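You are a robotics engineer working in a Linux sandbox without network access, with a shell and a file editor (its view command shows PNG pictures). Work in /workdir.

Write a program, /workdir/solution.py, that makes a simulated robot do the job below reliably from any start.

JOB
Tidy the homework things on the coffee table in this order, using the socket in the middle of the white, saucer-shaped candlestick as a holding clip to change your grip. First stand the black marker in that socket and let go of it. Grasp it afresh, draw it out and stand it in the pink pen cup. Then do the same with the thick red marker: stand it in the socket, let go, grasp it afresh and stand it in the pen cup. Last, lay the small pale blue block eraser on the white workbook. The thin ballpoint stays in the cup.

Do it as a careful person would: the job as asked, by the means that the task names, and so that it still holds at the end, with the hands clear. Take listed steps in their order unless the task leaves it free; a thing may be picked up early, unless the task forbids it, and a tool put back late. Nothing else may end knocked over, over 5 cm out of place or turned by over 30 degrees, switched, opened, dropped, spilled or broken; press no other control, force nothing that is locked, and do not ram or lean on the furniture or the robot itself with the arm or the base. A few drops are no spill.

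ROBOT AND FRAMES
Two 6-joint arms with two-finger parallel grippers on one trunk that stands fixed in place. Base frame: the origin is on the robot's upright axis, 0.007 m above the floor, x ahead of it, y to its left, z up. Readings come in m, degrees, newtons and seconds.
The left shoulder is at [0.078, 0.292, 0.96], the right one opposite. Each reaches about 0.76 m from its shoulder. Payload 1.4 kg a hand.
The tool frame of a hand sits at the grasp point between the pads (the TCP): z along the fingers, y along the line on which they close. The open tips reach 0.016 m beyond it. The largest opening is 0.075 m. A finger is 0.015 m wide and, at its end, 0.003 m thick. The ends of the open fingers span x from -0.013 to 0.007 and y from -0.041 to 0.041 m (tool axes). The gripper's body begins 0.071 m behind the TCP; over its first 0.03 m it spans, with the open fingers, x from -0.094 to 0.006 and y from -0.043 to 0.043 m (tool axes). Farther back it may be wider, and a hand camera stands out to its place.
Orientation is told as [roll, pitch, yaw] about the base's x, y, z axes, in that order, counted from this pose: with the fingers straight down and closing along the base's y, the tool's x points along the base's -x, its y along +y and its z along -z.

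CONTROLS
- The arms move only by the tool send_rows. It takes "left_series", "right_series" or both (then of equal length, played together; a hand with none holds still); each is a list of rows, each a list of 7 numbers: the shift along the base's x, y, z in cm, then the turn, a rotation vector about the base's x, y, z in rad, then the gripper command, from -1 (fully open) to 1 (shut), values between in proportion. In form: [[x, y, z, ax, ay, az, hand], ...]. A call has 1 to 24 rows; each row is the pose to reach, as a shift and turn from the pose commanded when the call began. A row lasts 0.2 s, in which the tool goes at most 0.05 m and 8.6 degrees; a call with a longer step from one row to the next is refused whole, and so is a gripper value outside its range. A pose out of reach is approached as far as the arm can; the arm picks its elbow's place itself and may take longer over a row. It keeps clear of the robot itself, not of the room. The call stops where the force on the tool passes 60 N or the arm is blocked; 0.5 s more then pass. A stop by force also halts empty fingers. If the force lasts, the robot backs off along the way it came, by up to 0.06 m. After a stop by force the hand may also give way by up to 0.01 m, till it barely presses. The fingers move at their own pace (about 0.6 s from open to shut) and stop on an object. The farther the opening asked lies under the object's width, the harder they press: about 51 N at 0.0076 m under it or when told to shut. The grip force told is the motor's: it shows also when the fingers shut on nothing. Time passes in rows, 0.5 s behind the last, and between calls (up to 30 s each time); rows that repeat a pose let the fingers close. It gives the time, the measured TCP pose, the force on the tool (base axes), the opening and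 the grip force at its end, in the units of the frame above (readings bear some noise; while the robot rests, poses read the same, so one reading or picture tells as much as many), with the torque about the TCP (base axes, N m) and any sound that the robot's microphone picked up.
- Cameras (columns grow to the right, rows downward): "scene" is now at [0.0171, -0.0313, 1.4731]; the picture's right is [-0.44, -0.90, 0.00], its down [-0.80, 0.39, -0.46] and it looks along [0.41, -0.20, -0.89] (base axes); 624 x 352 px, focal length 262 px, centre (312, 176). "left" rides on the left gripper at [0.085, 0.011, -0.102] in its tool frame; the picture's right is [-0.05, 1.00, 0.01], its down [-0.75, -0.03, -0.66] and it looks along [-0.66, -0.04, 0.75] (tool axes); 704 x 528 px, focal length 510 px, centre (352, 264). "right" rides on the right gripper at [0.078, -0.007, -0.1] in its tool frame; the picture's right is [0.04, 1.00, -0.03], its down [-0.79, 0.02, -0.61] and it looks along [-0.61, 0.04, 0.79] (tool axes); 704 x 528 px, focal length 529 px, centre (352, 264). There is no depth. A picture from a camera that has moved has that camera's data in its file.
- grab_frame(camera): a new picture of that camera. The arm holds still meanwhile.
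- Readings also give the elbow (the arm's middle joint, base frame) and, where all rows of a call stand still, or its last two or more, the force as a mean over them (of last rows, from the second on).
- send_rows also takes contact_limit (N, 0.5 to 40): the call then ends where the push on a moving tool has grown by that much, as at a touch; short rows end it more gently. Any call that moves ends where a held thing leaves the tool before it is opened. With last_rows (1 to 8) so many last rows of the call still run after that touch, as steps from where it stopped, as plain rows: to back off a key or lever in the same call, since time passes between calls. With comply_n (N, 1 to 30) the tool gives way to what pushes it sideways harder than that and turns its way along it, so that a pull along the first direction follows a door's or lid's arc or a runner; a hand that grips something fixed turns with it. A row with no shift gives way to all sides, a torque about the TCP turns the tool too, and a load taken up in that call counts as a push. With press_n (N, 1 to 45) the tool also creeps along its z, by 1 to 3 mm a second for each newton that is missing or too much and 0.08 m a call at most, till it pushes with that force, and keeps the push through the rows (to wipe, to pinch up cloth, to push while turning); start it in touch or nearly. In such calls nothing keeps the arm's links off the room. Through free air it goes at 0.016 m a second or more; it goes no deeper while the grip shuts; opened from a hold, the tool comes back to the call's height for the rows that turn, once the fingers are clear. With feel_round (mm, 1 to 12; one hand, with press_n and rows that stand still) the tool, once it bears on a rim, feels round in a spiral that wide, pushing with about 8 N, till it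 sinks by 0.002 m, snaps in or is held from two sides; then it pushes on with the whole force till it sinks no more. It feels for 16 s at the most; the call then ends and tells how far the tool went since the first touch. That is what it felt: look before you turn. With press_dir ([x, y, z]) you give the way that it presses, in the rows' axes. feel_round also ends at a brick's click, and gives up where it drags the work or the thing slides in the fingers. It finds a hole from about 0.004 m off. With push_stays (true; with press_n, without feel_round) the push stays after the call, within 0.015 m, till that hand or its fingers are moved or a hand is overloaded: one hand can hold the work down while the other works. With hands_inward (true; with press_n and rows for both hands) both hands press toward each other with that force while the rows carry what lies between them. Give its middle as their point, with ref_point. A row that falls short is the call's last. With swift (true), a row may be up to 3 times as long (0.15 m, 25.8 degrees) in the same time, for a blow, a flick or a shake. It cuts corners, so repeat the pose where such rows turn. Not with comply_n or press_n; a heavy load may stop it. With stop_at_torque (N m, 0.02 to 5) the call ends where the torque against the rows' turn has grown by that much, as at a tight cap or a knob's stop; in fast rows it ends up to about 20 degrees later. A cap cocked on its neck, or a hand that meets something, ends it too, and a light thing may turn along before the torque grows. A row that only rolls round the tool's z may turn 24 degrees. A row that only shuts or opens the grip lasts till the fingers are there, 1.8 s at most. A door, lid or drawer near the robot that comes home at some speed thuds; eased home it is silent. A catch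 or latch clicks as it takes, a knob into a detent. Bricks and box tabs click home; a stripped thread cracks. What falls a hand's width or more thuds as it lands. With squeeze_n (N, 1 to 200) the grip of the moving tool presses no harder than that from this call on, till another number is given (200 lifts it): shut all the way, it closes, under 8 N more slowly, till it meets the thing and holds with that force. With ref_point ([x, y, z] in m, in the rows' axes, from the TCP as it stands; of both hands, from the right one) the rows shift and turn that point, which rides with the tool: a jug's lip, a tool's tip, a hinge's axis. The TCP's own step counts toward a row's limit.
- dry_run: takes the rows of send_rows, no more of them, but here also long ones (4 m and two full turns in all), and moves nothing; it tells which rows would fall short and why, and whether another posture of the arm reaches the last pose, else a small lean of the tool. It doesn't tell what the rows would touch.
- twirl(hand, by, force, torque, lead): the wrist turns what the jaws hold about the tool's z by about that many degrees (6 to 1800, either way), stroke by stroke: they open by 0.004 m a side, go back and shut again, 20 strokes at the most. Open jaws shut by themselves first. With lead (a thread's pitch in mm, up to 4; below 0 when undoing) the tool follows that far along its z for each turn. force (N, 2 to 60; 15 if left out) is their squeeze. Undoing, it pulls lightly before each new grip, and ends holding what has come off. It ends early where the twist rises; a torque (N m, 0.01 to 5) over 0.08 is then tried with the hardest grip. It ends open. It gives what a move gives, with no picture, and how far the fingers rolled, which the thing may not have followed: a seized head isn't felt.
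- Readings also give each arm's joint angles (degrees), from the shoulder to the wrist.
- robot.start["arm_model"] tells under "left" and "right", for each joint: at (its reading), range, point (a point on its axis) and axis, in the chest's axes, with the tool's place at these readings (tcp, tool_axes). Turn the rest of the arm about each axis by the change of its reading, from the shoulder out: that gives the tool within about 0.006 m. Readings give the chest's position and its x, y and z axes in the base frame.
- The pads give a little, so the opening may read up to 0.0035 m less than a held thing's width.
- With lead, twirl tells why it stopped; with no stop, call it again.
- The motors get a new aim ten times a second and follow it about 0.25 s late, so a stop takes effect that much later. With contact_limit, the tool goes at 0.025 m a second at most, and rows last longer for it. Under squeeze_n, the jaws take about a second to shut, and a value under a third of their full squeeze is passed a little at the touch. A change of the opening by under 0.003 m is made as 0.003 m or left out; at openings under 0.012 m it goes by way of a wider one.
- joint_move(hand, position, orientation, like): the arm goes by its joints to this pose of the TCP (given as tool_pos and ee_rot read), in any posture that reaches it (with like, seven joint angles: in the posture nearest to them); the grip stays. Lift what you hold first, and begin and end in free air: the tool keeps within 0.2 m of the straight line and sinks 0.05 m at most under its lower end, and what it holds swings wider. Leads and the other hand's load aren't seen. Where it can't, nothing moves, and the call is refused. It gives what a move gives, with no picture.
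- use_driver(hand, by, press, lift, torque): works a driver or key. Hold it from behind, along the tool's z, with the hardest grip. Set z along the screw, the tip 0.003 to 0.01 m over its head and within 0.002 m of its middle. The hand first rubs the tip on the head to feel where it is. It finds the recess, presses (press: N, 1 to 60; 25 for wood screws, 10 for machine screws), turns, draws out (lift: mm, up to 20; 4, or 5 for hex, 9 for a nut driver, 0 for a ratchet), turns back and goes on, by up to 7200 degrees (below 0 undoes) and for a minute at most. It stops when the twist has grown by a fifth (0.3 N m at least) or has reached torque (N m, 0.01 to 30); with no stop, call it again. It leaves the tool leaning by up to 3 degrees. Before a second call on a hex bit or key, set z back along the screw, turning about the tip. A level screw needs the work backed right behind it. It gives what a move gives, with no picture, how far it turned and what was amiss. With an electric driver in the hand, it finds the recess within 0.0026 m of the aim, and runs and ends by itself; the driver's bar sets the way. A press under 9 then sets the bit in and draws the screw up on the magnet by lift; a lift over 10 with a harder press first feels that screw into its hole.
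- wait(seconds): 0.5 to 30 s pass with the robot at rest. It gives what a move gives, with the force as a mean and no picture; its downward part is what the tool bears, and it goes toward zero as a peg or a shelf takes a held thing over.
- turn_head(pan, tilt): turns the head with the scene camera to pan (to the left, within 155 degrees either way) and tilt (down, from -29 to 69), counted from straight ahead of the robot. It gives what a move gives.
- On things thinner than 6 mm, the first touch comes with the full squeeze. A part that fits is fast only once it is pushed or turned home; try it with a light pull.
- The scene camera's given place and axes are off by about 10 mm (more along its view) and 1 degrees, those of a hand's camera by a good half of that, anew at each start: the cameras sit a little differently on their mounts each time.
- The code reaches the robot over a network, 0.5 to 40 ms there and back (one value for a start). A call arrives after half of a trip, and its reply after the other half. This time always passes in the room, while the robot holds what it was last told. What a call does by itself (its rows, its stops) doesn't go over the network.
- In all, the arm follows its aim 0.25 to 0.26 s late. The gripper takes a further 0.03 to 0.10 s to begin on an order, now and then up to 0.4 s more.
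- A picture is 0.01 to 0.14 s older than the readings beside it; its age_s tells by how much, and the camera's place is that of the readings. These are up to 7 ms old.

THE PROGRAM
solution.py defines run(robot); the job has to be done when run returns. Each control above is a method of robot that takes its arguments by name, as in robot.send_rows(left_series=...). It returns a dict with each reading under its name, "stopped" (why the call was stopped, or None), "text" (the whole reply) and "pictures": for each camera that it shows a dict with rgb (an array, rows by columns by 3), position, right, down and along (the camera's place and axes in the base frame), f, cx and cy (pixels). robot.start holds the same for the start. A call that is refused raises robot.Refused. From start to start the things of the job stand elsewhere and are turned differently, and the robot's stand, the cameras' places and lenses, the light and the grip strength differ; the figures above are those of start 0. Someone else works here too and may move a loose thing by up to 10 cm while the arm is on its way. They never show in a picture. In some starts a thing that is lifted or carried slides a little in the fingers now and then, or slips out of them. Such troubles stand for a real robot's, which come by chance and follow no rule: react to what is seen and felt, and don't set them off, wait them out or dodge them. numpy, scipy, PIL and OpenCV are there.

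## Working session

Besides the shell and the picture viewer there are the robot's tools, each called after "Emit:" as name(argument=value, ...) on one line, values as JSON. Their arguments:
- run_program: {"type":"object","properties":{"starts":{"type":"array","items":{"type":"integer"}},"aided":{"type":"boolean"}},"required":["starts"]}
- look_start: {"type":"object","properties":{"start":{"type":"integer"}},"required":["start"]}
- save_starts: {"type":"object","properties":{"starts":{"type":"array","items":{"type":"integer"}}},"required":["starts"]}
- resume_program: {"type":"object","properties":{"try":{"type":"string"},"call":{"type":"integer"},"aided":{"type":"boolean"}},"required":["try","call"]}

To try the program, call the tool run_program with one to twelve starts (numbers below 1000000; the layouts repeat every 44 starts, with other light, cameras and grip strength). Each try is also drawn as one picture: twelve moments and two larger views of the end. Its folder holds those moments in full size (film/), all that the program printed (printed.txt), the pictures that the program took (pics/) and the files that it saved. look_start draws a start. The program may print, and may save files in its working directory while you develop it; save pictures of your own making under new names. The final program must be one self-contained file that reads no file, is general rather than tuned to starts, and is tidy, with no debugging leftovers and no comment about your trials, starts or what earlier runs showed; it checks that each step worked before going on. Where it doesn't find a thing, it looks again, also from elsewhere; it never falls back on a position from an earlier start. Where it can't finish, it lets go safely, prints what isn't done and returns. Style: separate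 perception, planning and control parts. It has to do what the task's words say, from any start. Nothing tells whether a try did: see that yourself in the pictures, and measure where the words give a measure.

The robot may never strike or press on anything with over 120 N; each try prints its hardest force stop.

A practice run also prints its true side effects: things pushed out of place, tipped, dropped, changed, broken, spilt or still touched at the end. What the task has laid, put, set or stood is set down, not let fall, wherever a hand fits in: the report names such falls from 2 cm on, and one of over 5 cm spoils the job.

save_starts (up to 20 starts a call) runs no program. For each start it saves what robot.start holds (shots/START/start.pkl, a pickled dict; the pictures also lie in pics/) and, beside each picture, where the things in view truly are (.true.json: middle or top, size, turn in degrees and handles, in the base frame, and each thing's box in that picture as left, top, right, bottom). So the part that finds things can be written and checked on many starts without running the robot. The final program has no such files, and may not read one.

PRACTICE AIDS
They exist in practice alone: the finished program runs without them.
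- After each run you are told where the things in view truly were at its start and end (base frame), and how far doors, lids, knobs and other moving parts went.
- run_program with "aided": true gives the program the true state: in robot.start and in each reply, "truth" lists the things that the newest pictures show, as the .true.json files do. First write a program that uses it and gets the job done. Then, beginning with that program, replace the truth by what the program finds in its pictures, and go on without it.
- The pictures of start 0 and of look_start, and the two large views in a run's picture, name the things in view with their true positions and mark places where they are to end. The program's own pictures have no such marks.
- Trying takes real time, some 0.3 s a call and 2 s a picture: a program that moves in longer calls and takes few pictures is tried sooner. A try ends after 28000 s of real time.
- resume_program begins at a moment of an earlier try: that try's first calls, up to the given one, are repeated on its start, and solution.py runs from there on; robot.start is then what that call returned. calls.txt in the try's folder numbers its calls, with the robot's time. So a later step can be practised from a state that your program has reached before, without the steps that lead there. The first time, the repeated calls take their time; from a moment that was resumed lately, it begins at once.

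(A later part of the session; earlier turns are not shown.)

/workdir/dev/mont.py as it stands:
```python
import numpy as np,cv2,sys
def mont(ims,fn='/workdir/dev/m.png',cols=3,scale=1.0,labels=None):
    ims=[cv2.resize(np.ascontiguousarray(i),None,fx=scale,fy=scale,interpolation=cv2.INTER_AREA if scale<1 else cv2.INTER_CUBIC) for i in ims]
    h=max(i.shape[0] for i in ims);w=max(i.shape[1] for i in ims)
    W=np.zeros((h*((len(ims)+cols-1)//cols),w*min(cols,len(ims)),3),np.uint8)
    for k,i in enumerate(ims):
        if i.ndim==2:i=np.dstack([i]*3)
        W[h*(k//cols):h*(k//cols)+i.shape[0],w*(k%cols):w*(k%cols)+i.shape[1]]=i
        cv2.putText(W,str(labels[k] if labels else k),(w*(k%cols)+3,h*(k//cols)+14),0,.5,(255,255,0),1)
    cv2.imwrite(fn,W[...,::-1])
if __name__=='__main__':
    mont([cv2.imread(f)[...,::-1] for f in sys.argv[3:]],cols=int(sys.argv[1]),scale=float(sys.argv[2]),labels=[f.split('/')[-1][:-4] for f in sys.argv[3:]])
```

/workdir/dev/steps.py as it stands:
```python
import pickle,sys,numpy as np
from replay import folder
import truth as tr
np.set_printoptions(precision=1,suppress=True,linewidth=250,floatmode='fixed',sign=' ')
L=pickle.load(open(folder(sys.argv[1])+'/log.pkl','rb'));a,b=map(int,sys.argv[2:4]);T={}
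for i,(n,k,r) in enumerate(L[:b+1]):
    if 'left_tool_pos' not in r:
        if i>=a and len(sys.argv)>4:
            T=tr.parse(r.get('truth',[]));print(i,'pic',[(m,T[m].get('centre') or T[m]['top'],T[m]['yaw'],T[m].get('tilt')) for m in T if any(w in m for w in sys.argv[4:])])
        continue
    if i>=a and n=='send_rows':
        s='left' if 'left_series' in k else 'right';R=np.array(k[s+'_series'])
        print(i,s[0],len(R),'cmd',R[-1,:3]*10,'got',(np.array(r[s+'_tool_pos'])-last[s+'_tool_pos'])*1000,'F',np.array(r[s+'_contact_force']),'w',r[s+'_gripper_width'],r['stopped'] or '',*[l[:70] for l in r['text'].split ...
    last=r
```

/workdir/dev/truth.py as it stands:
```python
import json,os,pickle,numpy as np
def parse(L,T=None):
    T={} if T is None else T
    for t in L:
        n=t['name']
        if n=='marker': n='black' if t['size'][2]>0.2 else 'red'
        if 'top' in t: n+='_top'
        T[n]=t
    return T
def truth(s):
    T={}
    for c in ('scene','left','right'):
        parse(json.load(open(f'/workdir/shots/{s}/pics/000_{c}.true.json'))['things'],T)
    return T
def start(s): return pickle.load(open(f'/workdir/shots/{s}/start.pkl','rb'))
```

View /workdir/dev/m.png

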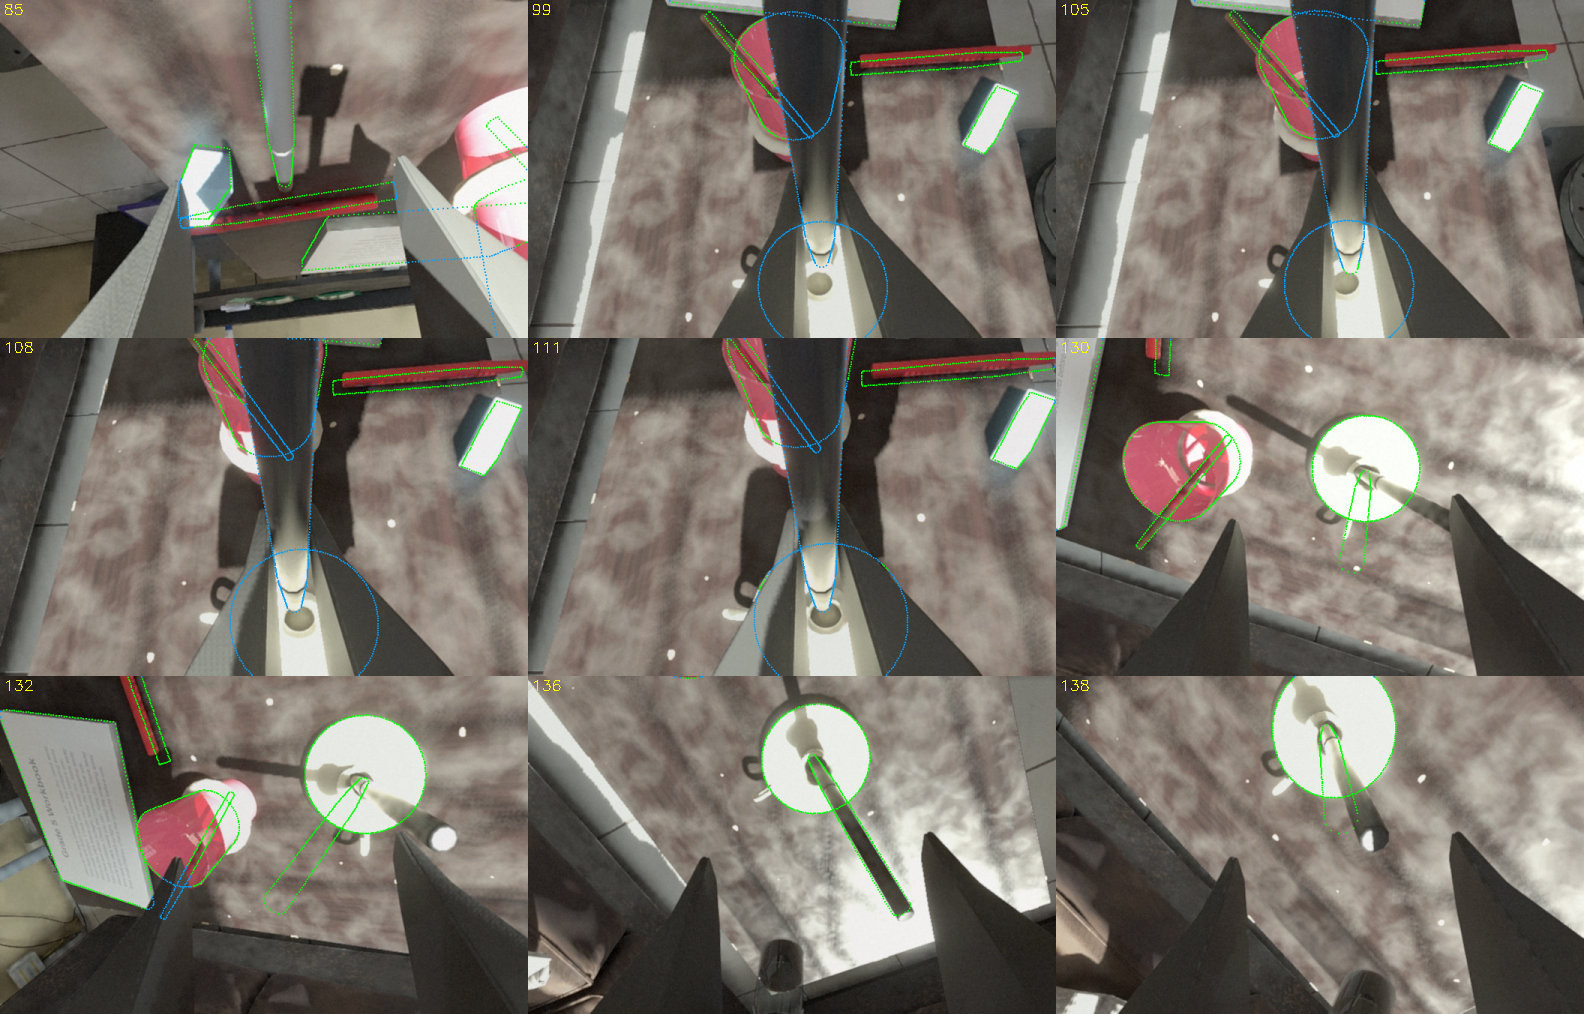

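```bash
cd /workdir/runs; cat > ../dev/tr.sh <<'E'
#!/bin/sh
# short trace
d=$(ls -d /workdir/runs/*$1 | tail -1); echo $d
grep -v -E '^ *[0-9]+ +(detect\(|check\(|persist|detect_pen)' $d/trace.txt | sed -e 's/ marker//g; s/candlestick/cs/g; s/:0.00//g' | cut -c1-120 | awk -v a=${2:-0} -v b=${3:-99999} '$1>=a && $1<=b'
E
chmod +x ../dev/tr.sh; ../dev/tr.sh 012_start0 40 190
```

```text
/workdir/runs/012_start0
 40   find_standing(ballpoint pen cup) -> True
 44    detect_standing(ballpoint pen cup True) -> ballpoint:0.71
 44    detect_standing(ballpoint pen cup False) -> ballpoint:0.63
 44  advance_marker(black) -> False
 44   locate(black)
 44    find(black) -> True
 48   plan_pick(black) -> -0.0118 left
 48   plan_relay(black) -> 0.0052 right
 50   track_pen(black) -> True
 54   touch_down(right) -> -0.0020
 59   grasp(right black:0.48)
 63   touch_down(right) -> -0.0001
 75  advance_marker(black) !! the black is not seen where it was
 75   locate(black)
 75    find(black) -> True
 79   plan_pick(black) -> 0.0057 left
 82   track_pen(black) -> False
 82  advance_marker(black) -> False
 82   locate(black)
 82    find(black) -> True
 86   plan_pick(black) -> 0.0057 left
 88   track_pen(black) -> True
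 92   touch_down(left) -> 0.0006
 97   grasp(left black:0.53)
 99   deliver(left)
101    detect_socket(cs 0.0160) -> cs
101    measure_held(black) -> black:0.57 [0.64 0.43 0.78]
104    detect_socket(cs 0.0030) -> cs
104    measure_held(black) -> black:0.51 [0.59 0.   0.81]
107    detect_socket(cs 0.0030) -> cs
107    measure_held(black) -> black:0.50 [0.7  0.3  0.75]
109    touch_down(left 0.0120 [-0. -0. -1.]) -> inf
115    touch_down(left 0.0200 [-0. -0. -1.]) -> 0.0059
126  advance_marker(black) !! the black is not to be found
126   locate(black) !! the black is not to be found
126    find_standing(black cs) -> False
130     detect_standing(black cs False) -> None
132     detect_standing(black cs False) -> None
134     detect_standing(black cs False) -> None
134    find(black) -> False
136     glance(black)
153  advance_marker(black) !! the black is not to be found
153   locate(black) !! the black is not to be found
153    find(black) -> False
155     glance(black)
175    find_standing(black cs) -> False
179     detect_standing(black cs True) -> None
179     detect_standing(black cs False) -> None
181     detect_standing(black cs True) -> None
181     detect_standing(black cs False) -> None
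183     detect_standing(black cs True) -> None
183     detect_standing(black cs False) -> None
183  advance_marker(black) !! the black is not to be found
183   locate(black) !! the black is not to be found
183    find(black) -> False
185     glance(black)
```

```bash
cd /workdir/dev; export OMP_NUM_THREADS=1; python steps.py 012_start0 107 131 black | cut -c1-130;  ./tr.sh 012_start16 40 420 | grep -v "detect_standing(ballpoint"
```

```text
107 pic [('black', [0.485, 0.191, 0.579], 131.0, 177)]
108 l 3 cmd [-1.2  3.6 -0.5] got [-0.9  1.6 -1.5] F [ 0.2 -0.8  0.9] w 0.013 
109 l 3 cmd [ 1.0 -0.1 -8.0] got [ -0.3   0.4 -10.0] F [-4.7  2.7  3.4] w 0.013 
110 l 2 cmd [ 0.0  0.1 -3.0] got [ 0.4  0.2 -2.6] F [-5.1  3.2  5.3] w 0.013 
111 l 2 cmd [-0.2  0.0 -3.0] got [-0.9  1.0 -2.7] F [-2.7  1.1  2.8] w 0.013 
112 l 2 cmd [ 0.2 -0.4 -3.0] got [ 0.9 -0.9 -3.8] F [-3.7  4.4  3.7] w 0.013 
113 l 2 cmd [-0.2 -0.0 -3.0] got [-0.5  0.3 -2.7] F [-7.6  6.2  7.0] w 0.013 
114 l 2 cmd [ 0.0 -0.1 -3.0] got [ 0.5 -0.5 -3.0] F [-4.7  2.7  3.6] w 0.013 
115 l 2 cmd [-0.2  0.1 -3.0] got [ 0.1 -0.2 -3.1] F [-2.1  1.8  2.6] w 0.013 
116 l 2 cmd [-0.2  0.2 -5.2] got [-0.6  0.4 -4.5] F [-4.8  3.4  4.0] w 0.013 
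117 l 2 cmd [ 0.0 -0.0 -3.9] got [ 0.0  0.2 -4.7] F [-4.3  3.6  4.1] w 0.013 
118 l 2 cmd [ 0.0 -0.1 -3.0] got [ 0.3 -0.5 -2.1] F [-2.3  0.4  2.8] w 0.013 
119 l 2 cmd [-0.1  0.1 -3.0] got [-0.6  0.2 -4.1] F [-4.3  3.6  4.6] w 0.013 
120 l 2 cmd [ 0.1  0.0 -3.0] got [ 0.6  0.3 -2.3] F [-3.2  2.4  2.8] w 0.013 
121 l 2 cmd [-0.1 -0.1 -3.0] got [-0.2 -0.1 -3.8] F [-4.2  3.9  3.3] w 0.013 
122 l 2 cmd [-0.0 -0.0 -3.0] got [ 0.4 -0.2 -1.4] F [-4.0  2.6  4.6] w 0.013 
123 l 2 cmd [-0.2  0.1 -3.0] got [ 0.7 -0.2 -0.4] F [-5.2  3.8  6.6] w 0.013 
124 l 2 cmd [ 0.0 -0.0  3.5] got [-0.6  1.6  0.0] F [ 3.4 -4.2 -1.7] w 0.013 
125 l 3 cmd [ 0.0  0.0  0.0] got [-1.7  0.5 -1.1] F [ 2.5 -3.0 -0.9] w 0.0749 
126 l 7 cmd [-11.3 -42.4  64.7] got [-12.7 -36.4  57.7] F [ 3.2 -2.0 -3.7] w 0.0749 
127 l 14 cmd [-8.2 70.9 63.4] got [-10.4  67.6  63.6] F [ 3.9 -1.7 -2.2] w 0.0749 
128 pic [('black', [0.446, 0.234, 0.51], 145.0, 143)]
129 l 13 cmd [-19.5 -52.3 -81.9] got [-11.6 -54.4 -70.3] F [-1.2  2.3  2.9] w 0.0749 
130 pic [('black', [0.446, 0.234, 0.51], 145.0, 143)]
131 l 10 cmd [  16.9   66.9  110.0] got [ 11.1  67.7  98.1] F [ 4.2 -1.6 -2.1] w 0.0749 
/workdir/runs/012_start16
 41   find_standing(ballpoint pen cup) -> True
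 45  advance_marker(black) -> False
 45   locate(black)
 45    find(black) -> True
 49   plan_pick(black) -> -0.0089 left
 49   plan_relay(black) -> 0.0111 right
 51   track_pen(black) -> True
 55   touch_down(right) -> -0.0025
 59   grasp(right black:0.38)
 63   touch_down(right) -> -0.0006
 74  advance_marker(black) -> False
 74   locate(black)
 74    find(black) -> True
 78   plan_pick(black) -> -0.0539 left
 78   plan_relay(black) -> 0.0005 right
 80   track_pen(black) -> True
 84   touch_down(right) -> -0.0058
 88   grasp(right black:0.37)
 92   touch_down(right) -> -0.0015
103  advance_marker(black) -> False
103   locate(black)
103    find(black) -> True
105   plan_pick(black) -> -0.0240 left
105   plan_relay(black) -> -0.0039 right
107   track_pen(black) -> True
111   touch_down(right) -> -0.0031
115   grasp(right black:0.44)
119   touch_down(right) -> -0.0044
130  advance_marker(black) -> False
130   locate(black)
130    find(black) -> True
132   plan_pick(black) -> -0.0084 left
132   plan_relay(black) -> 0.0045 right
134   track_pen(black) -> True
138   touch_down(right) -> -0.0060
142   grasp(right black:0.49)
146   touch_down(right) -> -0.0023
157  advance_marker(black) -> False
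157   locate(black)
157    find(black) -> True
159   plan_pick(black) -> -0.0262 left
159   plan_relay(black) -> -0.0037 right
161   track_pen(black) -> True
165   touch_down(right) -> -0.0020
170   grasp(right black:0.39)
174   touch_down(right) -> -0.0031
185  advance_marker(black) -> False
185   locate(black)
185    find(black) -> True
187   plan_pick(black) -> -0.0065 left
187   plan_relay(black) -> 0.0110 right
189   track_pen(black) -> True
193   touch_down(right) -> -0.0013
198   grasp(right black:0.37)
202   touch_down(right) -> -0.0003
214  advance_marker(black) -> False
214   locate(black)
214    find(black) -> True
216   plan_pick(black) -> -0.0715 left
216   plan_relay(black) -> -0.0045 right
218   track_pen(black) -> True
222   touch_down(right) -> -0.0031
226   grasp(right black:0.36)
230   touch_down(right) -> 0.0003
242  advance_marker(black) -> False
242   locate(black)
242    find(black) -> True
244   plan_pick(black) -> -0.0298 left
244   plan_relay(black) -> 0.0084 right
246   track_pen(black) -> True
250   touch_down(right) -> -0.0017
255   grasp(right black:0.40)
259   touch_down(right) -> -0.0006
271  advance_marker(black) -> False
271   locate(black)
271    find(black) -> True
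273   plan_pick(black) -> -0.0461 left
273   plan_relay(black) -> -0.0045 right
275   track_pen(black) -> True
279   touch_down(right) -> -0.0058
282   grasp(right black:0.48)
286   touch_down(right) -> -0.0016
297  advance_marker(black) -> False
297   locate(black)
297    find(black) -> True
299   plan_pick(black) -> -0.0046 left
299   plan_relay(black) -> 0.0049 right
301   track_pen(black) -> True
305   touch_down(right) -> -0.0045
309   grasp(right black:0.45)
313   touch_down(right) -> -0.0031
324  advance_marker(black) -> False
324   locate(black)
324    find(black) -> True
326   plan_pick(black) -> -0.0417 left
326   plan_relay(black) -> -0.0036 right
328   track_pen(black) -> True
332   touch_down(right) -> -0.0054
335   grasp(right black:0.36)
339   touch_down(right) -> -0.0032
350  advance_marker(black) -> False
350   locate(black)
350    find(black) -> True
355   plan_pick(black) -> -0.0070 left
355   plan_relay(black) -> 0.0004 right
358   track_pen(black) -> True
362   touch_down(right) -> -0.0029
367   grasp(right black:0.37)
371   touch_down(right) -> -0.0029
382  advance_marker(black) !! the black cannot be reached
382   locate(black)
382    find(black) -> True
384   plan_pick(black) -> -0.0288 left
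384   plan_relay(black) -> -0.0123 right
384  advance_marker(black) -> False
384   locate(black)
384    find(black) -> True
388   plan_pick(black) -> 0.0103 left
390   track_pen(black) -> True
394   touch_down(left) -> -0.0007
399   grasp(left black:0.41)
401   deliver(left)
404    detect_socket(cs 0.0160) -> cs
404    measure_held(black) -> black:0.62 [0.58 0.64 0.75]
407    detect_socket(cs 0.0030) -> cs
407    measure_held(black) -> black:0.60 [0.72 0.61 0.8 ]
410    detect_socket(cs 0.0030) -> cs
410    measure_held(black) -> black:0.61 [0.79 0.58 0.79]
412    touch_down(left 0.0120 [-0. -0. -1.]) -> inf
419    touch_down(left 0.0200 [-0. -0. -1.]) -> 0.0049
```

```bash
cd /workdir/dev; export OMP_NUM_THREADS=1; time python replay.py 012_start16 47 49 51 76 78 80 105 132 159; python steps.py 012_start16 45 200 black | grep pic
```

```text
45 pic [('black', [0.417, -0.069, 0.426], -90.0, 90)]
47 pic [('black', [0.417, -0.069, 0.426], -90.0, 90)]
49 pic [('black', [0.417, -0.069, 0.426], -90.0, 90)]
51 pic [('black', [0.417, -0.069, 0.426], -90.0, 90)]
76 pic [('black', [0.428, 0.025, 0.426], -94.0, 90)]
78 pic [('black', [0.428, 0.025, 0.426], -94.0, 90)]
80 pic [('black', [0.428, 0.025, 0.426], -94.0, 90)]
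105 pic [('black', [0.462, 0.041, 0.426], 1.0, 90)]
107 pic [('black', [0.462, 0.041, 0.426], 1.0, 90)]
132 pic [('black', [0.426, 0.012, 0.426], -57.0, 90)]
134 pic [('black', [0.426, 0.012, 0.426], -57.0, 90)]
159 pic [('black', [0.462, 0.062, 0.426], -5.0, 90)]
161 pic [('black', [0.462, 0.062, 0.426], -5.0, 90)]
187 pic [('black', [0.424, -0.065, 0.426], 87.0, 90)]
189 pic [('black', [0.424, -0.065, 0.426], 87.0, 90)]
real	0m20.618s
user	0m20.312s
sys	0m0.468s
```

View /workdir/dev/m.png

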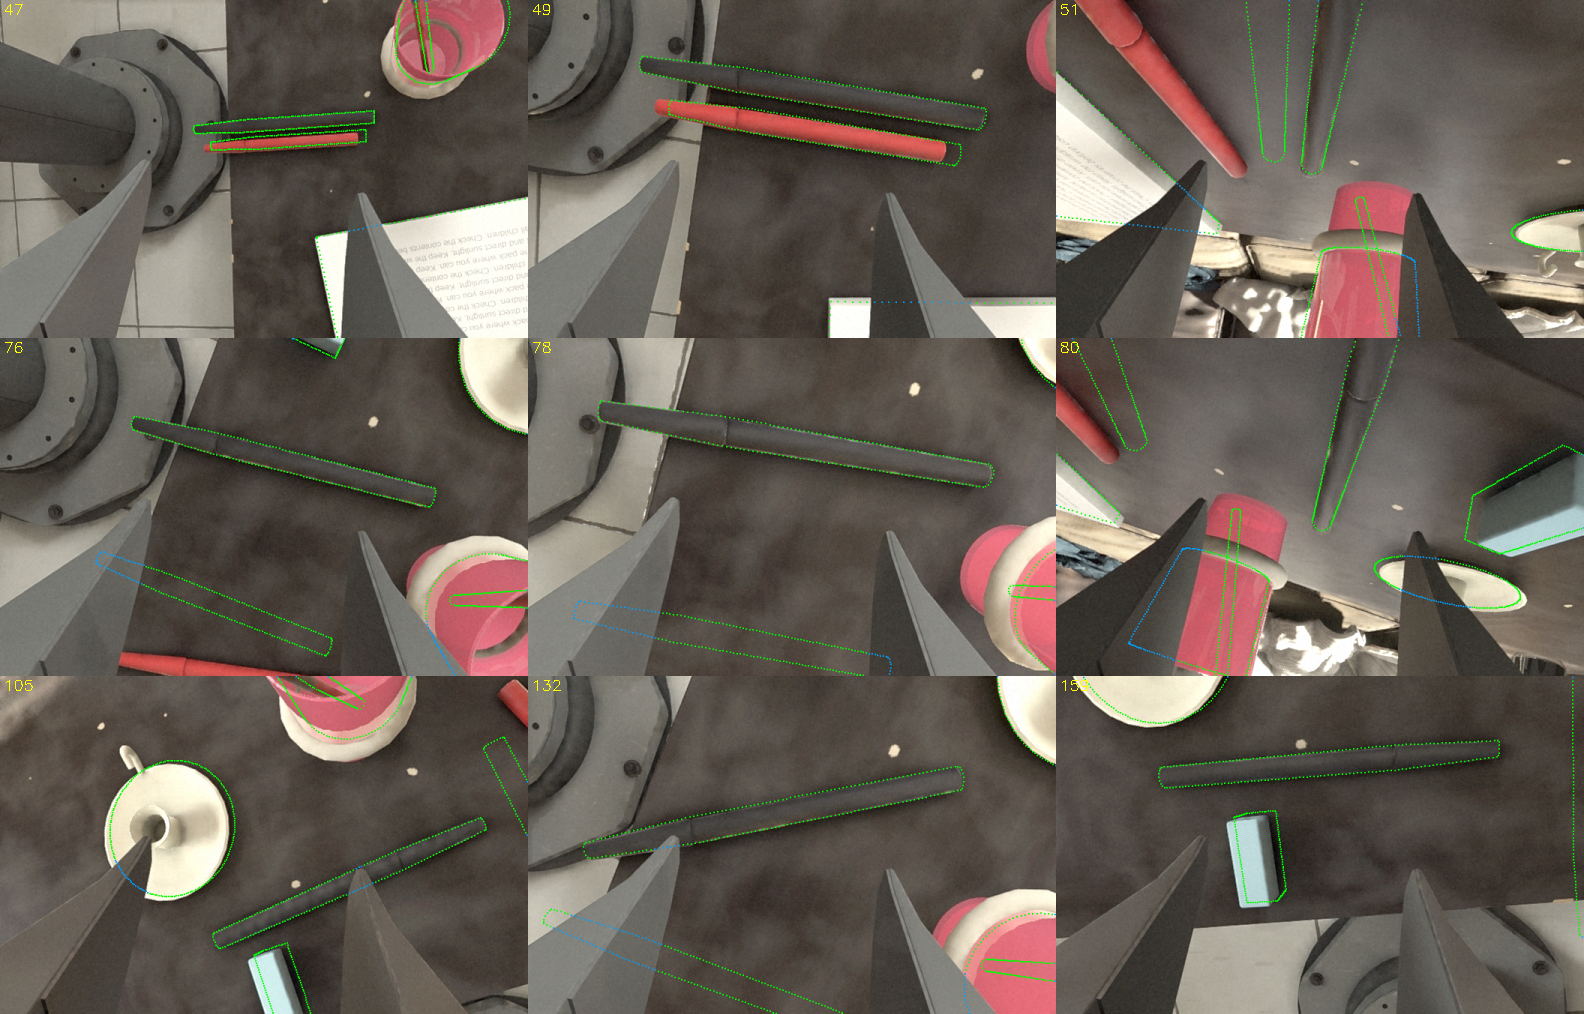

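```bash
cd /workdir/dev; cat ins.py; cat mont.py | head -30; cat truth.py
```

```text
from replay import *
if __name__=='__main__':
  ims=[];lab=[]
  def on_view(G,J,F,v):
    if not hasattr(v,'calibration'): return
    a=J.arms[v.calibration.side];W=J.world
    if not a.load or not isinstance(a.load.kind,G['Pen']): return
    c=W.things[G['CANDLESTICK']];P=a.load.pose(v);tip=min(G['pen_ends'](P,a.load.kind),key=lambda e:e[2])
    if np.linalg.norm((tip-c.position())[:2])>.04: return
    c=W.detect_socket(v) or c
    t=F.T.get('black' if a.load.kind is G['BLACK'] else 'red');Se=c.position()+[0,0,.005]
    print(F.i,*(['true centre',(t['centre']-np.array(F.T['white candlestick_top']['top']))*1000,'tilt',t.get('tilt')] if t else []),'est',(P[:3,3]-Se)*1000,'axis',P[:3,2]*57.3,'est tip',(tip-Se)*1000,'sock',c.error.value[:2]*1000,'%.2f'%getattr(a.load,'score',0))
    m=[G['Body'](G['SOCKET'],c,np.eye(4),[0]*6)];im=draw(G,v,m+[a.load,c],k=4,gamma=1.1);u=(v.project(Se[None]+[0,0,.025])[0]*4).astype(int);ims.append(im[max(0,u[1]-220):u[1]+130,u[0]-130:u[0]+130]);lab.append(f'{F.d[-7:]} {F.i}')
  for r in sys.argv[1:]: G,J,F,V=replay(r,on_view)
  mont(ims,cols=4 if len(ims)<9 else 8,labels=lab,scale=1 if len(ims)<9 else .85)
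import numpy as np,cv2,sys
def mont(ims,fn='/workdir/dev/m.png',cols=3,scale=1.0,labels=None):
    ims=[cv2.resize(np.ascontiguousarray(i),None,fx=scale,fy=scale,interpolation=cv2.INTER_AREA if scale<1 else cv2.INTER_CUBIC) for i in ims]
    h=max(i.shape[0] for i in ims);w=max(i.shape[1] for i in ims)
    W=np.zeros((h*((len(ims)+cols-1)//cols),w*min(cols,len(ims)),3),np.uint8)
    for k,i in enumerate(ims):
        if i.ndim==2:i=np.dstack([i]*3)
        W[h*(k//cols):h*(k//cols)+i.shape[0],w*(k%cols):w*(k%cols)+i.shape[1]]=i
        cv2.putText(W,str(labels[k] if labels else k),(w*(k%cols)+3,h*(k//cols)+14),0,.5,(255,255,0),1)
    cv2.imwrite(fn,W[...,::-1])
if __name__=='__main__':
    mont([cv2.imread(f)[...,::-1] for f in sys.argv[3:]],cols=int(sys.argv[1]),scale=float(sys.argv[2]),labels=[f.split('/')[-1][:-4] for f in sys.argv[3:]])
import json,os,pickle,numpy as np
def parse(L,T=None):
    T={} if T is None else T
    for t in L:
        n=t['name']
        if n=='marker': n='black' if t['size'][2]>0.2 else 'red'
        if 'top' in t: n+='_top'
        T[n]=t
    return T
def truth(s):
    T={}
    for c in ('scene','left','right'):
        parse(json.load(open(f'/workdir/shots/{s}/pics/000_{c}.true.json'))['things'],T)
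    return T
def start(s): return pickle.load(open(f'/workdir/shots/{s}/start.pkl','rb'))
```

```bash
cd /workdir/dev; ./tr.sh 012_start16 420 2000 | grep -v "detect_standing(ballpoint" | grep -v -E "locate\(red\)$|find\(red\)|touch_down\(right\) |grasp\(right red|track_pen\(red\) -> True|advance_marker\(red\) -> False|plan_relay|plan_pick\(red\) -> -"
```

```text
/workdir/runs/012_start16
430  advance_marker(black) -> False
430   locate(black) -> cs
430    find_standing(black cs) -> True
434     detect_standing(black cs True) -> black:0.63
434   plan_regrasp(black) -> 0.0051 left
436   track_pen(black) -> True
440   grasp(left black:0.42)
445   deliver(left)
447    measure_held(black) -> black:0.48 [0.   0.58 0.85]
450    touch_down(left 0.0250 [-0.05 -0.08 -1.  ]) -> -0.0008
473  advance_marker(black) -> True
473   locate(black) -> pen cup
473    find_standing(black pen cup) -> True
477     detect_standing(black pen cup True) -> black:0.49
681   plan_pick(red) -> 0.0044 left
688   touch_down(left) -> -0.0036
692   grasp(left red:0.57)
694   deliver(left)
696    detect_socket(cs 0.0160) -> cs
696    measure_held(red) -> red:0.64 [0.71 0.59 0.83]
699    detect_socket(cs 0.0030) -> cs
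699    measure_held(red) -> red:0.65 [0.71 0.58 0.83]
702    detect_socket(cs 0.0030) -> cs
702    measure_held(red) -> red:0.62 [0.71 0.58 0.83]
704    touch_down(left 0.0120 [-0. -0. -1.]) -> inf
711    touch_down(left 0.0200 [-0. -0. -1.]) -> 0.0053
722   locate(red) -> cs
722    find_standing(red cs) -> True
726     detect_standing(red cs True) -> red:0.69
726   plan_regrasp(red) -> 0.0051 left
732   grasp(left red:0.43)
737   deliver(left)
739    measure_held(red) -> red:0.54 [0.   0.45 0.85]
742    touch_down(left 0.0250 [ 0.06  0.07 -1.  ]) -> -0.1205
746    find_standing(ballpoint pen cup) -> True
750     detect_standing(black pen cup True) -> black:0.58
752    measure_held(red:0.54) -> red:0.54 [0.   0.4  0.89]
755    touch_down(left 0.0250 [ 0.1   0.02 -1.  ]) -> 0.0058
780  advance_marker(red) !! the red is not seen where it was
780   locate(red) -> cs
780    find_standing(red pen cup) -> False
784     detect_standing(red pen cup True) -> None
784     detect_standing(black pen cup True) -> black:0.61
786     detect_standing(red pen cup True) -> None
786     detect_standing(black pen cup True) -> black:0.55
788     detect_standing(red pen cup True) -> None
788     detect_standing(black pen cup True) -> black:0.56
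788    find_standing(red cs) -> True
792     detect_standing(red cs True) -> None
792     detect_standing(red cs False) -> None
794     detect_standing(red cs True) -> red:0.42
794     detect_standing(red cs False) -> red:0.43
794   plan_regrasp(red) -> 0.0050 left
796   track_pen(red) -> False
796  advance_marker(red) -> True
796   locate(red) -> pen cup
796    find_standing(red cs) -> False
800     detect_standing(red cs False) -> None
802     detect_standing(red cs False) -> None
804     detect_standing(red cs False) -> None
804    find_standing(red pen cup) -> True
808     detect_standing(red pen cup True) -> None
808     detect_standing(red pen cup False) -> red:0.48
808     detect_standing(black pen cup True) -> black:0.61
808  advance_eraser() -> False
808   find(workbook) -> True
812   find(eraser) -> True
815   plan_pick(eraser) -> -0.0804 right
821   touch_down(left) -> inf
824   grasp(left eraser)
828   touch_down(left) -> 0.0002
840  advance_eraser() -> True
840   find(workbook) -> True
844   find(eraser) -> True
846   plan_pick(eraser) -> 0.0092 right
856   grasp(right eraser)
858   deliver(right)
```

```bash
cd /workdir/dev; export OMP_NUM_THREADS=1; time python replay.py 012_start16 724 728 739 748 750 752 782 784 808 >/dev/null; python steps.py 012_start16 726 783 red "pen cup" | cut -c1-170
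```

```text
726 pic [('red', [0.569, 0.157, 0.516], 156.0, 0), ('pen cup', [0.577, -0.014, 0.481], 44.0, 0)]
727 l 18 cmd [   0.7    3.8 -142.5] got [   6.3    2.0 -131.2] F [ 0.3  0.6  1.8] w 0.0745 
728 pic [('red', [0.569, 0.157, 0.516], 156.0, 0), ('pen cup', [0.577, -0.014, 0.481], 44.0, 0)]
729 l 3 cmd [ 0.0  0.0  0.0] got [-1.3  0.1 -2.0] F [-0.2  0.3  1.2] w 0.0445 
730 l 4 cmd [ 17.7  -7.5 -16.8] got [ 18.5  -7.0 -15.5] F [-2.7  2.1  3.0] w 0.0445 
731 l 4 cmd [ 11.5  -4.8 -19.6] got [ 11.1  -5.2 -19.3] F [-2.8  1.3  2.9] w 0.0445 
732 l 3 cmd [ 8.0 -0.9 -9.4] got [ 7.4 -0.9 -9.8] F [-4.1  0.5  2.9] w 0.0445 
733 l 4 cmd [ 0.0  0.0  0.0] got [ 1.0 -1.0  1.0] F [-1.9  0.5  2.4] w 0.0122 
734 l 3 cmd [ 6.5 -3.4 19.5] got [-5.0  0.3  2.8] F [ 3.6 -1.2 -4.4] w 0.0122 
735 l 3 cmd [  3.8   3.2  11.7] got [  5.2   1.4  12.9] F [ 2.7 -0.3 -5.2] w 0.0122 
736 l 3 cmd [-4.0 -6.8 13.7] got [-0.6 -3.5 15.6] F [ 1.3  0.0 -2.2] w 0.0122 
737 l 4 cmd [-0.4  4.7 28.8] got [  0.5   1.4  29.1] F [ 2.9 -1.0 -3.4] w 0.0122 
738 l 11 cmd [ -28.1 -191.1   78.5] got [ -24.3 -190.7   92.7] F [-1.3  1.6  1.6] w 0.0122 
739 pic [('red', [0.548, -0.033, 0.666], 140.0, 6), ('pen cup', [0.577, -0.014, 0.481], 44.0, 0)]
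740 pic [('red', [0.548, -0.033, 0.666], 140.0, 6), ('pen cup', [0.577, -0.014, 0.481], 44.0, 0)]
741 l 7 cmd [ 0.5  0.0 -7.7] got [-0.7 -1.8 -9.9] F [-7.1  5.3  1.6] w 0.0122 
742 l 3 cmd [ 2.1  3.9 -5.7] got [ 2.9  2.1 -6.4] F [-9.8  6.6  3.1] w 0.0122 
743 l 2 cmd [-0.2  0.6 -9.0] got [ 0.3  0.6 -4.7] F [ 0.5 -1.2  1.8] w 0.0122 
744 l 2 cmd [-0.2  0.5 -9.0] got [ 1.4 -1.3 -3.9] F [-2.2  0.8  2.1] w 0.0122 
745 l 2 cmd [-0.6 -0.6  9.0] got [-0.1 -0.1  0.3] F [ 7.6 -5.8 -0.7] w 0.0122 
746 l 6 cmd [ 4.0 -2.9 74.4] got [-3.3  2.3 57.2] F [10.8 -8.0 -3.1] w 0.0122 
747 l 21 cmd [-45.0  91.3  -5.3] got [-39.6  89.3  10.6] F [-5.5  6.3  2.3] w 0.0122 
748 pic [('pen cup_top', [0.577, -0.014, 0.422], 44.0, None), ('red', [0.545, 0.095, 0.741], 35.0, 72), ('pen cup', [0.577, -0.014, 0.481], 44.0, 0)]
749 l 6 cmd [-32.8 -40.8 -16.0] got [-32.4 -42.2 -15.3] F [ 0.2  1.7  1.6] w 0.0122 
750 pic [('pen cup_top', [0.577, -0.014, 0.422], 44.0, None), ('red', [0.52, 0.054, 0.748], -125.0, 92), ('pen cup', [0.577, -0.014, 0.481], 44.0, 0)]
751 l 24 cmd [ 62.2 -34.7 -26.3] got [ 60.7 -34.8 -22.4] F [ 0.0  0.6  0.7] w 0.0122 
752 pic [('red', [0.527, -0.016, 0.67], 140.0, 11), ('pen cup', [0.577, -0.014, 0.481], 44.0, 0)]
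753 pic [('red', [0.527, -0.016, 0.67], 140.0, 11), ('pen cup', [0.577, -0.014, 0.481], 44.0, 0)]
754 l 3 cmd [  5.8   1.6 -13.2] got [  1.3   3.9 -18.4] F [-5.1  2.5  1.5] w 0.0122 
755 l 3 cmd [-1.5 -7.3 -3.5] got [ 2.6 -5.9 -1.7] F [-0.4  0.6  1.3] w 0.0122 
756 l 2 cmd [ 0.4  1.1 -9.0] got [-0.6  0.8 -8.1] F [-3.8  1.8  2.4] w 0.0122 
757 l 2 cmd [ 0.9  1.1 -9.0] got [ 0.4  0.7 -9.2] F [-2.5  1.0  1.7] w 0.0122 
758 l 2 cmd [ 1.1  0.9 -9.0] got [  0.0   0.9 -10.0] F [-6.2  3.6  2.6] w 0.0122 
759 l 2 cmd [ 1.5  0.6 -8.9] got [ 1.5 -0.6 -9.3] F [-7.2  4.1  2.7] w 0.0122 
760 l 2 cmd [ 1.3  0.9 -8.9] got [ 0.6  1.2 -8.3] F [-5.3  3.2  2.5] w 0.0122 
761 l 2 cmd [ 1.4  0.5 -8.9] got [  1.2   0.6 -10.0] F [-6.7  3.5  2.9] w 0.0122 
762 l 2 cmd [ 1.2  0.3 -8.9] got [ 1.1  0.3 -9.2] F [-5.9  2.8  2.3] w 0.0122 
763 l 2 cmd [ 1.1  0.2 -8.9] got [ 0.1  1.2 -8.9] F [-8.1  4.6  3.8] w 0.0122 
764 l 2 cmd [ 1.4 -0.2 -8.9] got [ 2.4 -1.7 -8.4] F [-7.2  3.9  2.4] w 0.0122 
765 l 2 cmd [ 0.8  0.6 -9.0] got [ 3.1 -1.7 -9.1] F [-4.4  1.9  2.2] w 0.0122 
766 l 2 cmd [-0.1  1.1 -9.0] got [-1.5  1.8 -9.2] F [-10.6   6.6   5.6] w 0.0122 
767 l 2 cmd [ 0.8  0.7 -8.9] got [ 0.7  1.5 -8.0] F [-5.2  2.5  2.3] w 0.0122 
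768 l 2 cmd [ 0.6  0.1 -7.1] got [ 1.4 -0.6 -7.0] F [-6.8  5.0  3.5] w 0.0122 
769 l 2 cmd [ 0.2  0.3 -5.0] got [ 1.0 -0.5 -4.7] F [-7.1  4.5  3.7] w 0.0122 
770 l 2 cmd [-0.2  0.5 -3.6] got [-0.8  2.0 -4.7] F [-6.4  2.9  3.4] w 0.0122 
771 l 2 cmd [ 0.2 -0.2 -3.0] got [-0.6  0.3 -3.0] F [-6.4  4.3  3.2] w 0.0122 
772 l 2 cmd [ 0.6 -0.3 -2.9] got [ 2.1 -2.0 -2.7] F [-6.6  4.7  3.5] w 0.0122 
773 l 2 cmd [-0.2  0.5 -3.0] got [-0.5  0.8 -2.2] F [-9.2  5.1  5.4] w 0.0122 
774 l 2 cmd [ 0.1  0.2 -3.0] got [ 1.0 -0.8 -2.8] F [-11.3   7.9   7.9] w 0.0122 
775 l 2 cmd [-0.2  0.6 -3.0] got [ 1.1 -0.8 -0.1] F [-3.3  0.9  2.0] w 0.0122 
776 l 2 cmd [-0.6  0.9 -3.1] got [ 0.1 -0.5 -2.1] F [-10.8   5.8   7.3] w 0.0122 
777 l 2 cmd [-0.3 -0.1  3.5] got [ 1.4 -0.7  0.0] F [-1.2  0.6  3.0] w 0.0122 
778 l 3 cmd [ 0.0  0.0  0.0] got [-0.8  1.2 -1.4] F [ 2.3 -2.0 -1.1] w 0.0351 
779 l 7 cmd [-16.5  10.8  78.5] got [-24.0  19.8  65.7] F [ 5.5 -2.8 -3.3] w 0.0351 
780 l 3 cmd [ 0.0  0.0  0.0] got [ 0.0 -0.2 -0.1] F [ 4.7 -2.1 -2.0] w 0.075 
781 l 22 cmd [-3.3  9.8 54.5] got [-0.8 10.6 53.6] F [ 1.7 -1.3 -2.9] w 0.075 
782 pic [('pen cup_top', [0.597, -0.016, 0.422], 46.0, None), ('red', [0.557, -0.072, 0.426], -160.0, 90), ('pen cup', [0.597, -0.016, 0.481], 46.0, 0)]
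783 l 8 cmd [ 59.3  21.7  36.2] got [ 55.7  19.0  34.3] F [-1.2 -0.6 -2.6] w 0.075 
real	1m21.030s
user	1m20.675s
sys	0m1.606s
```

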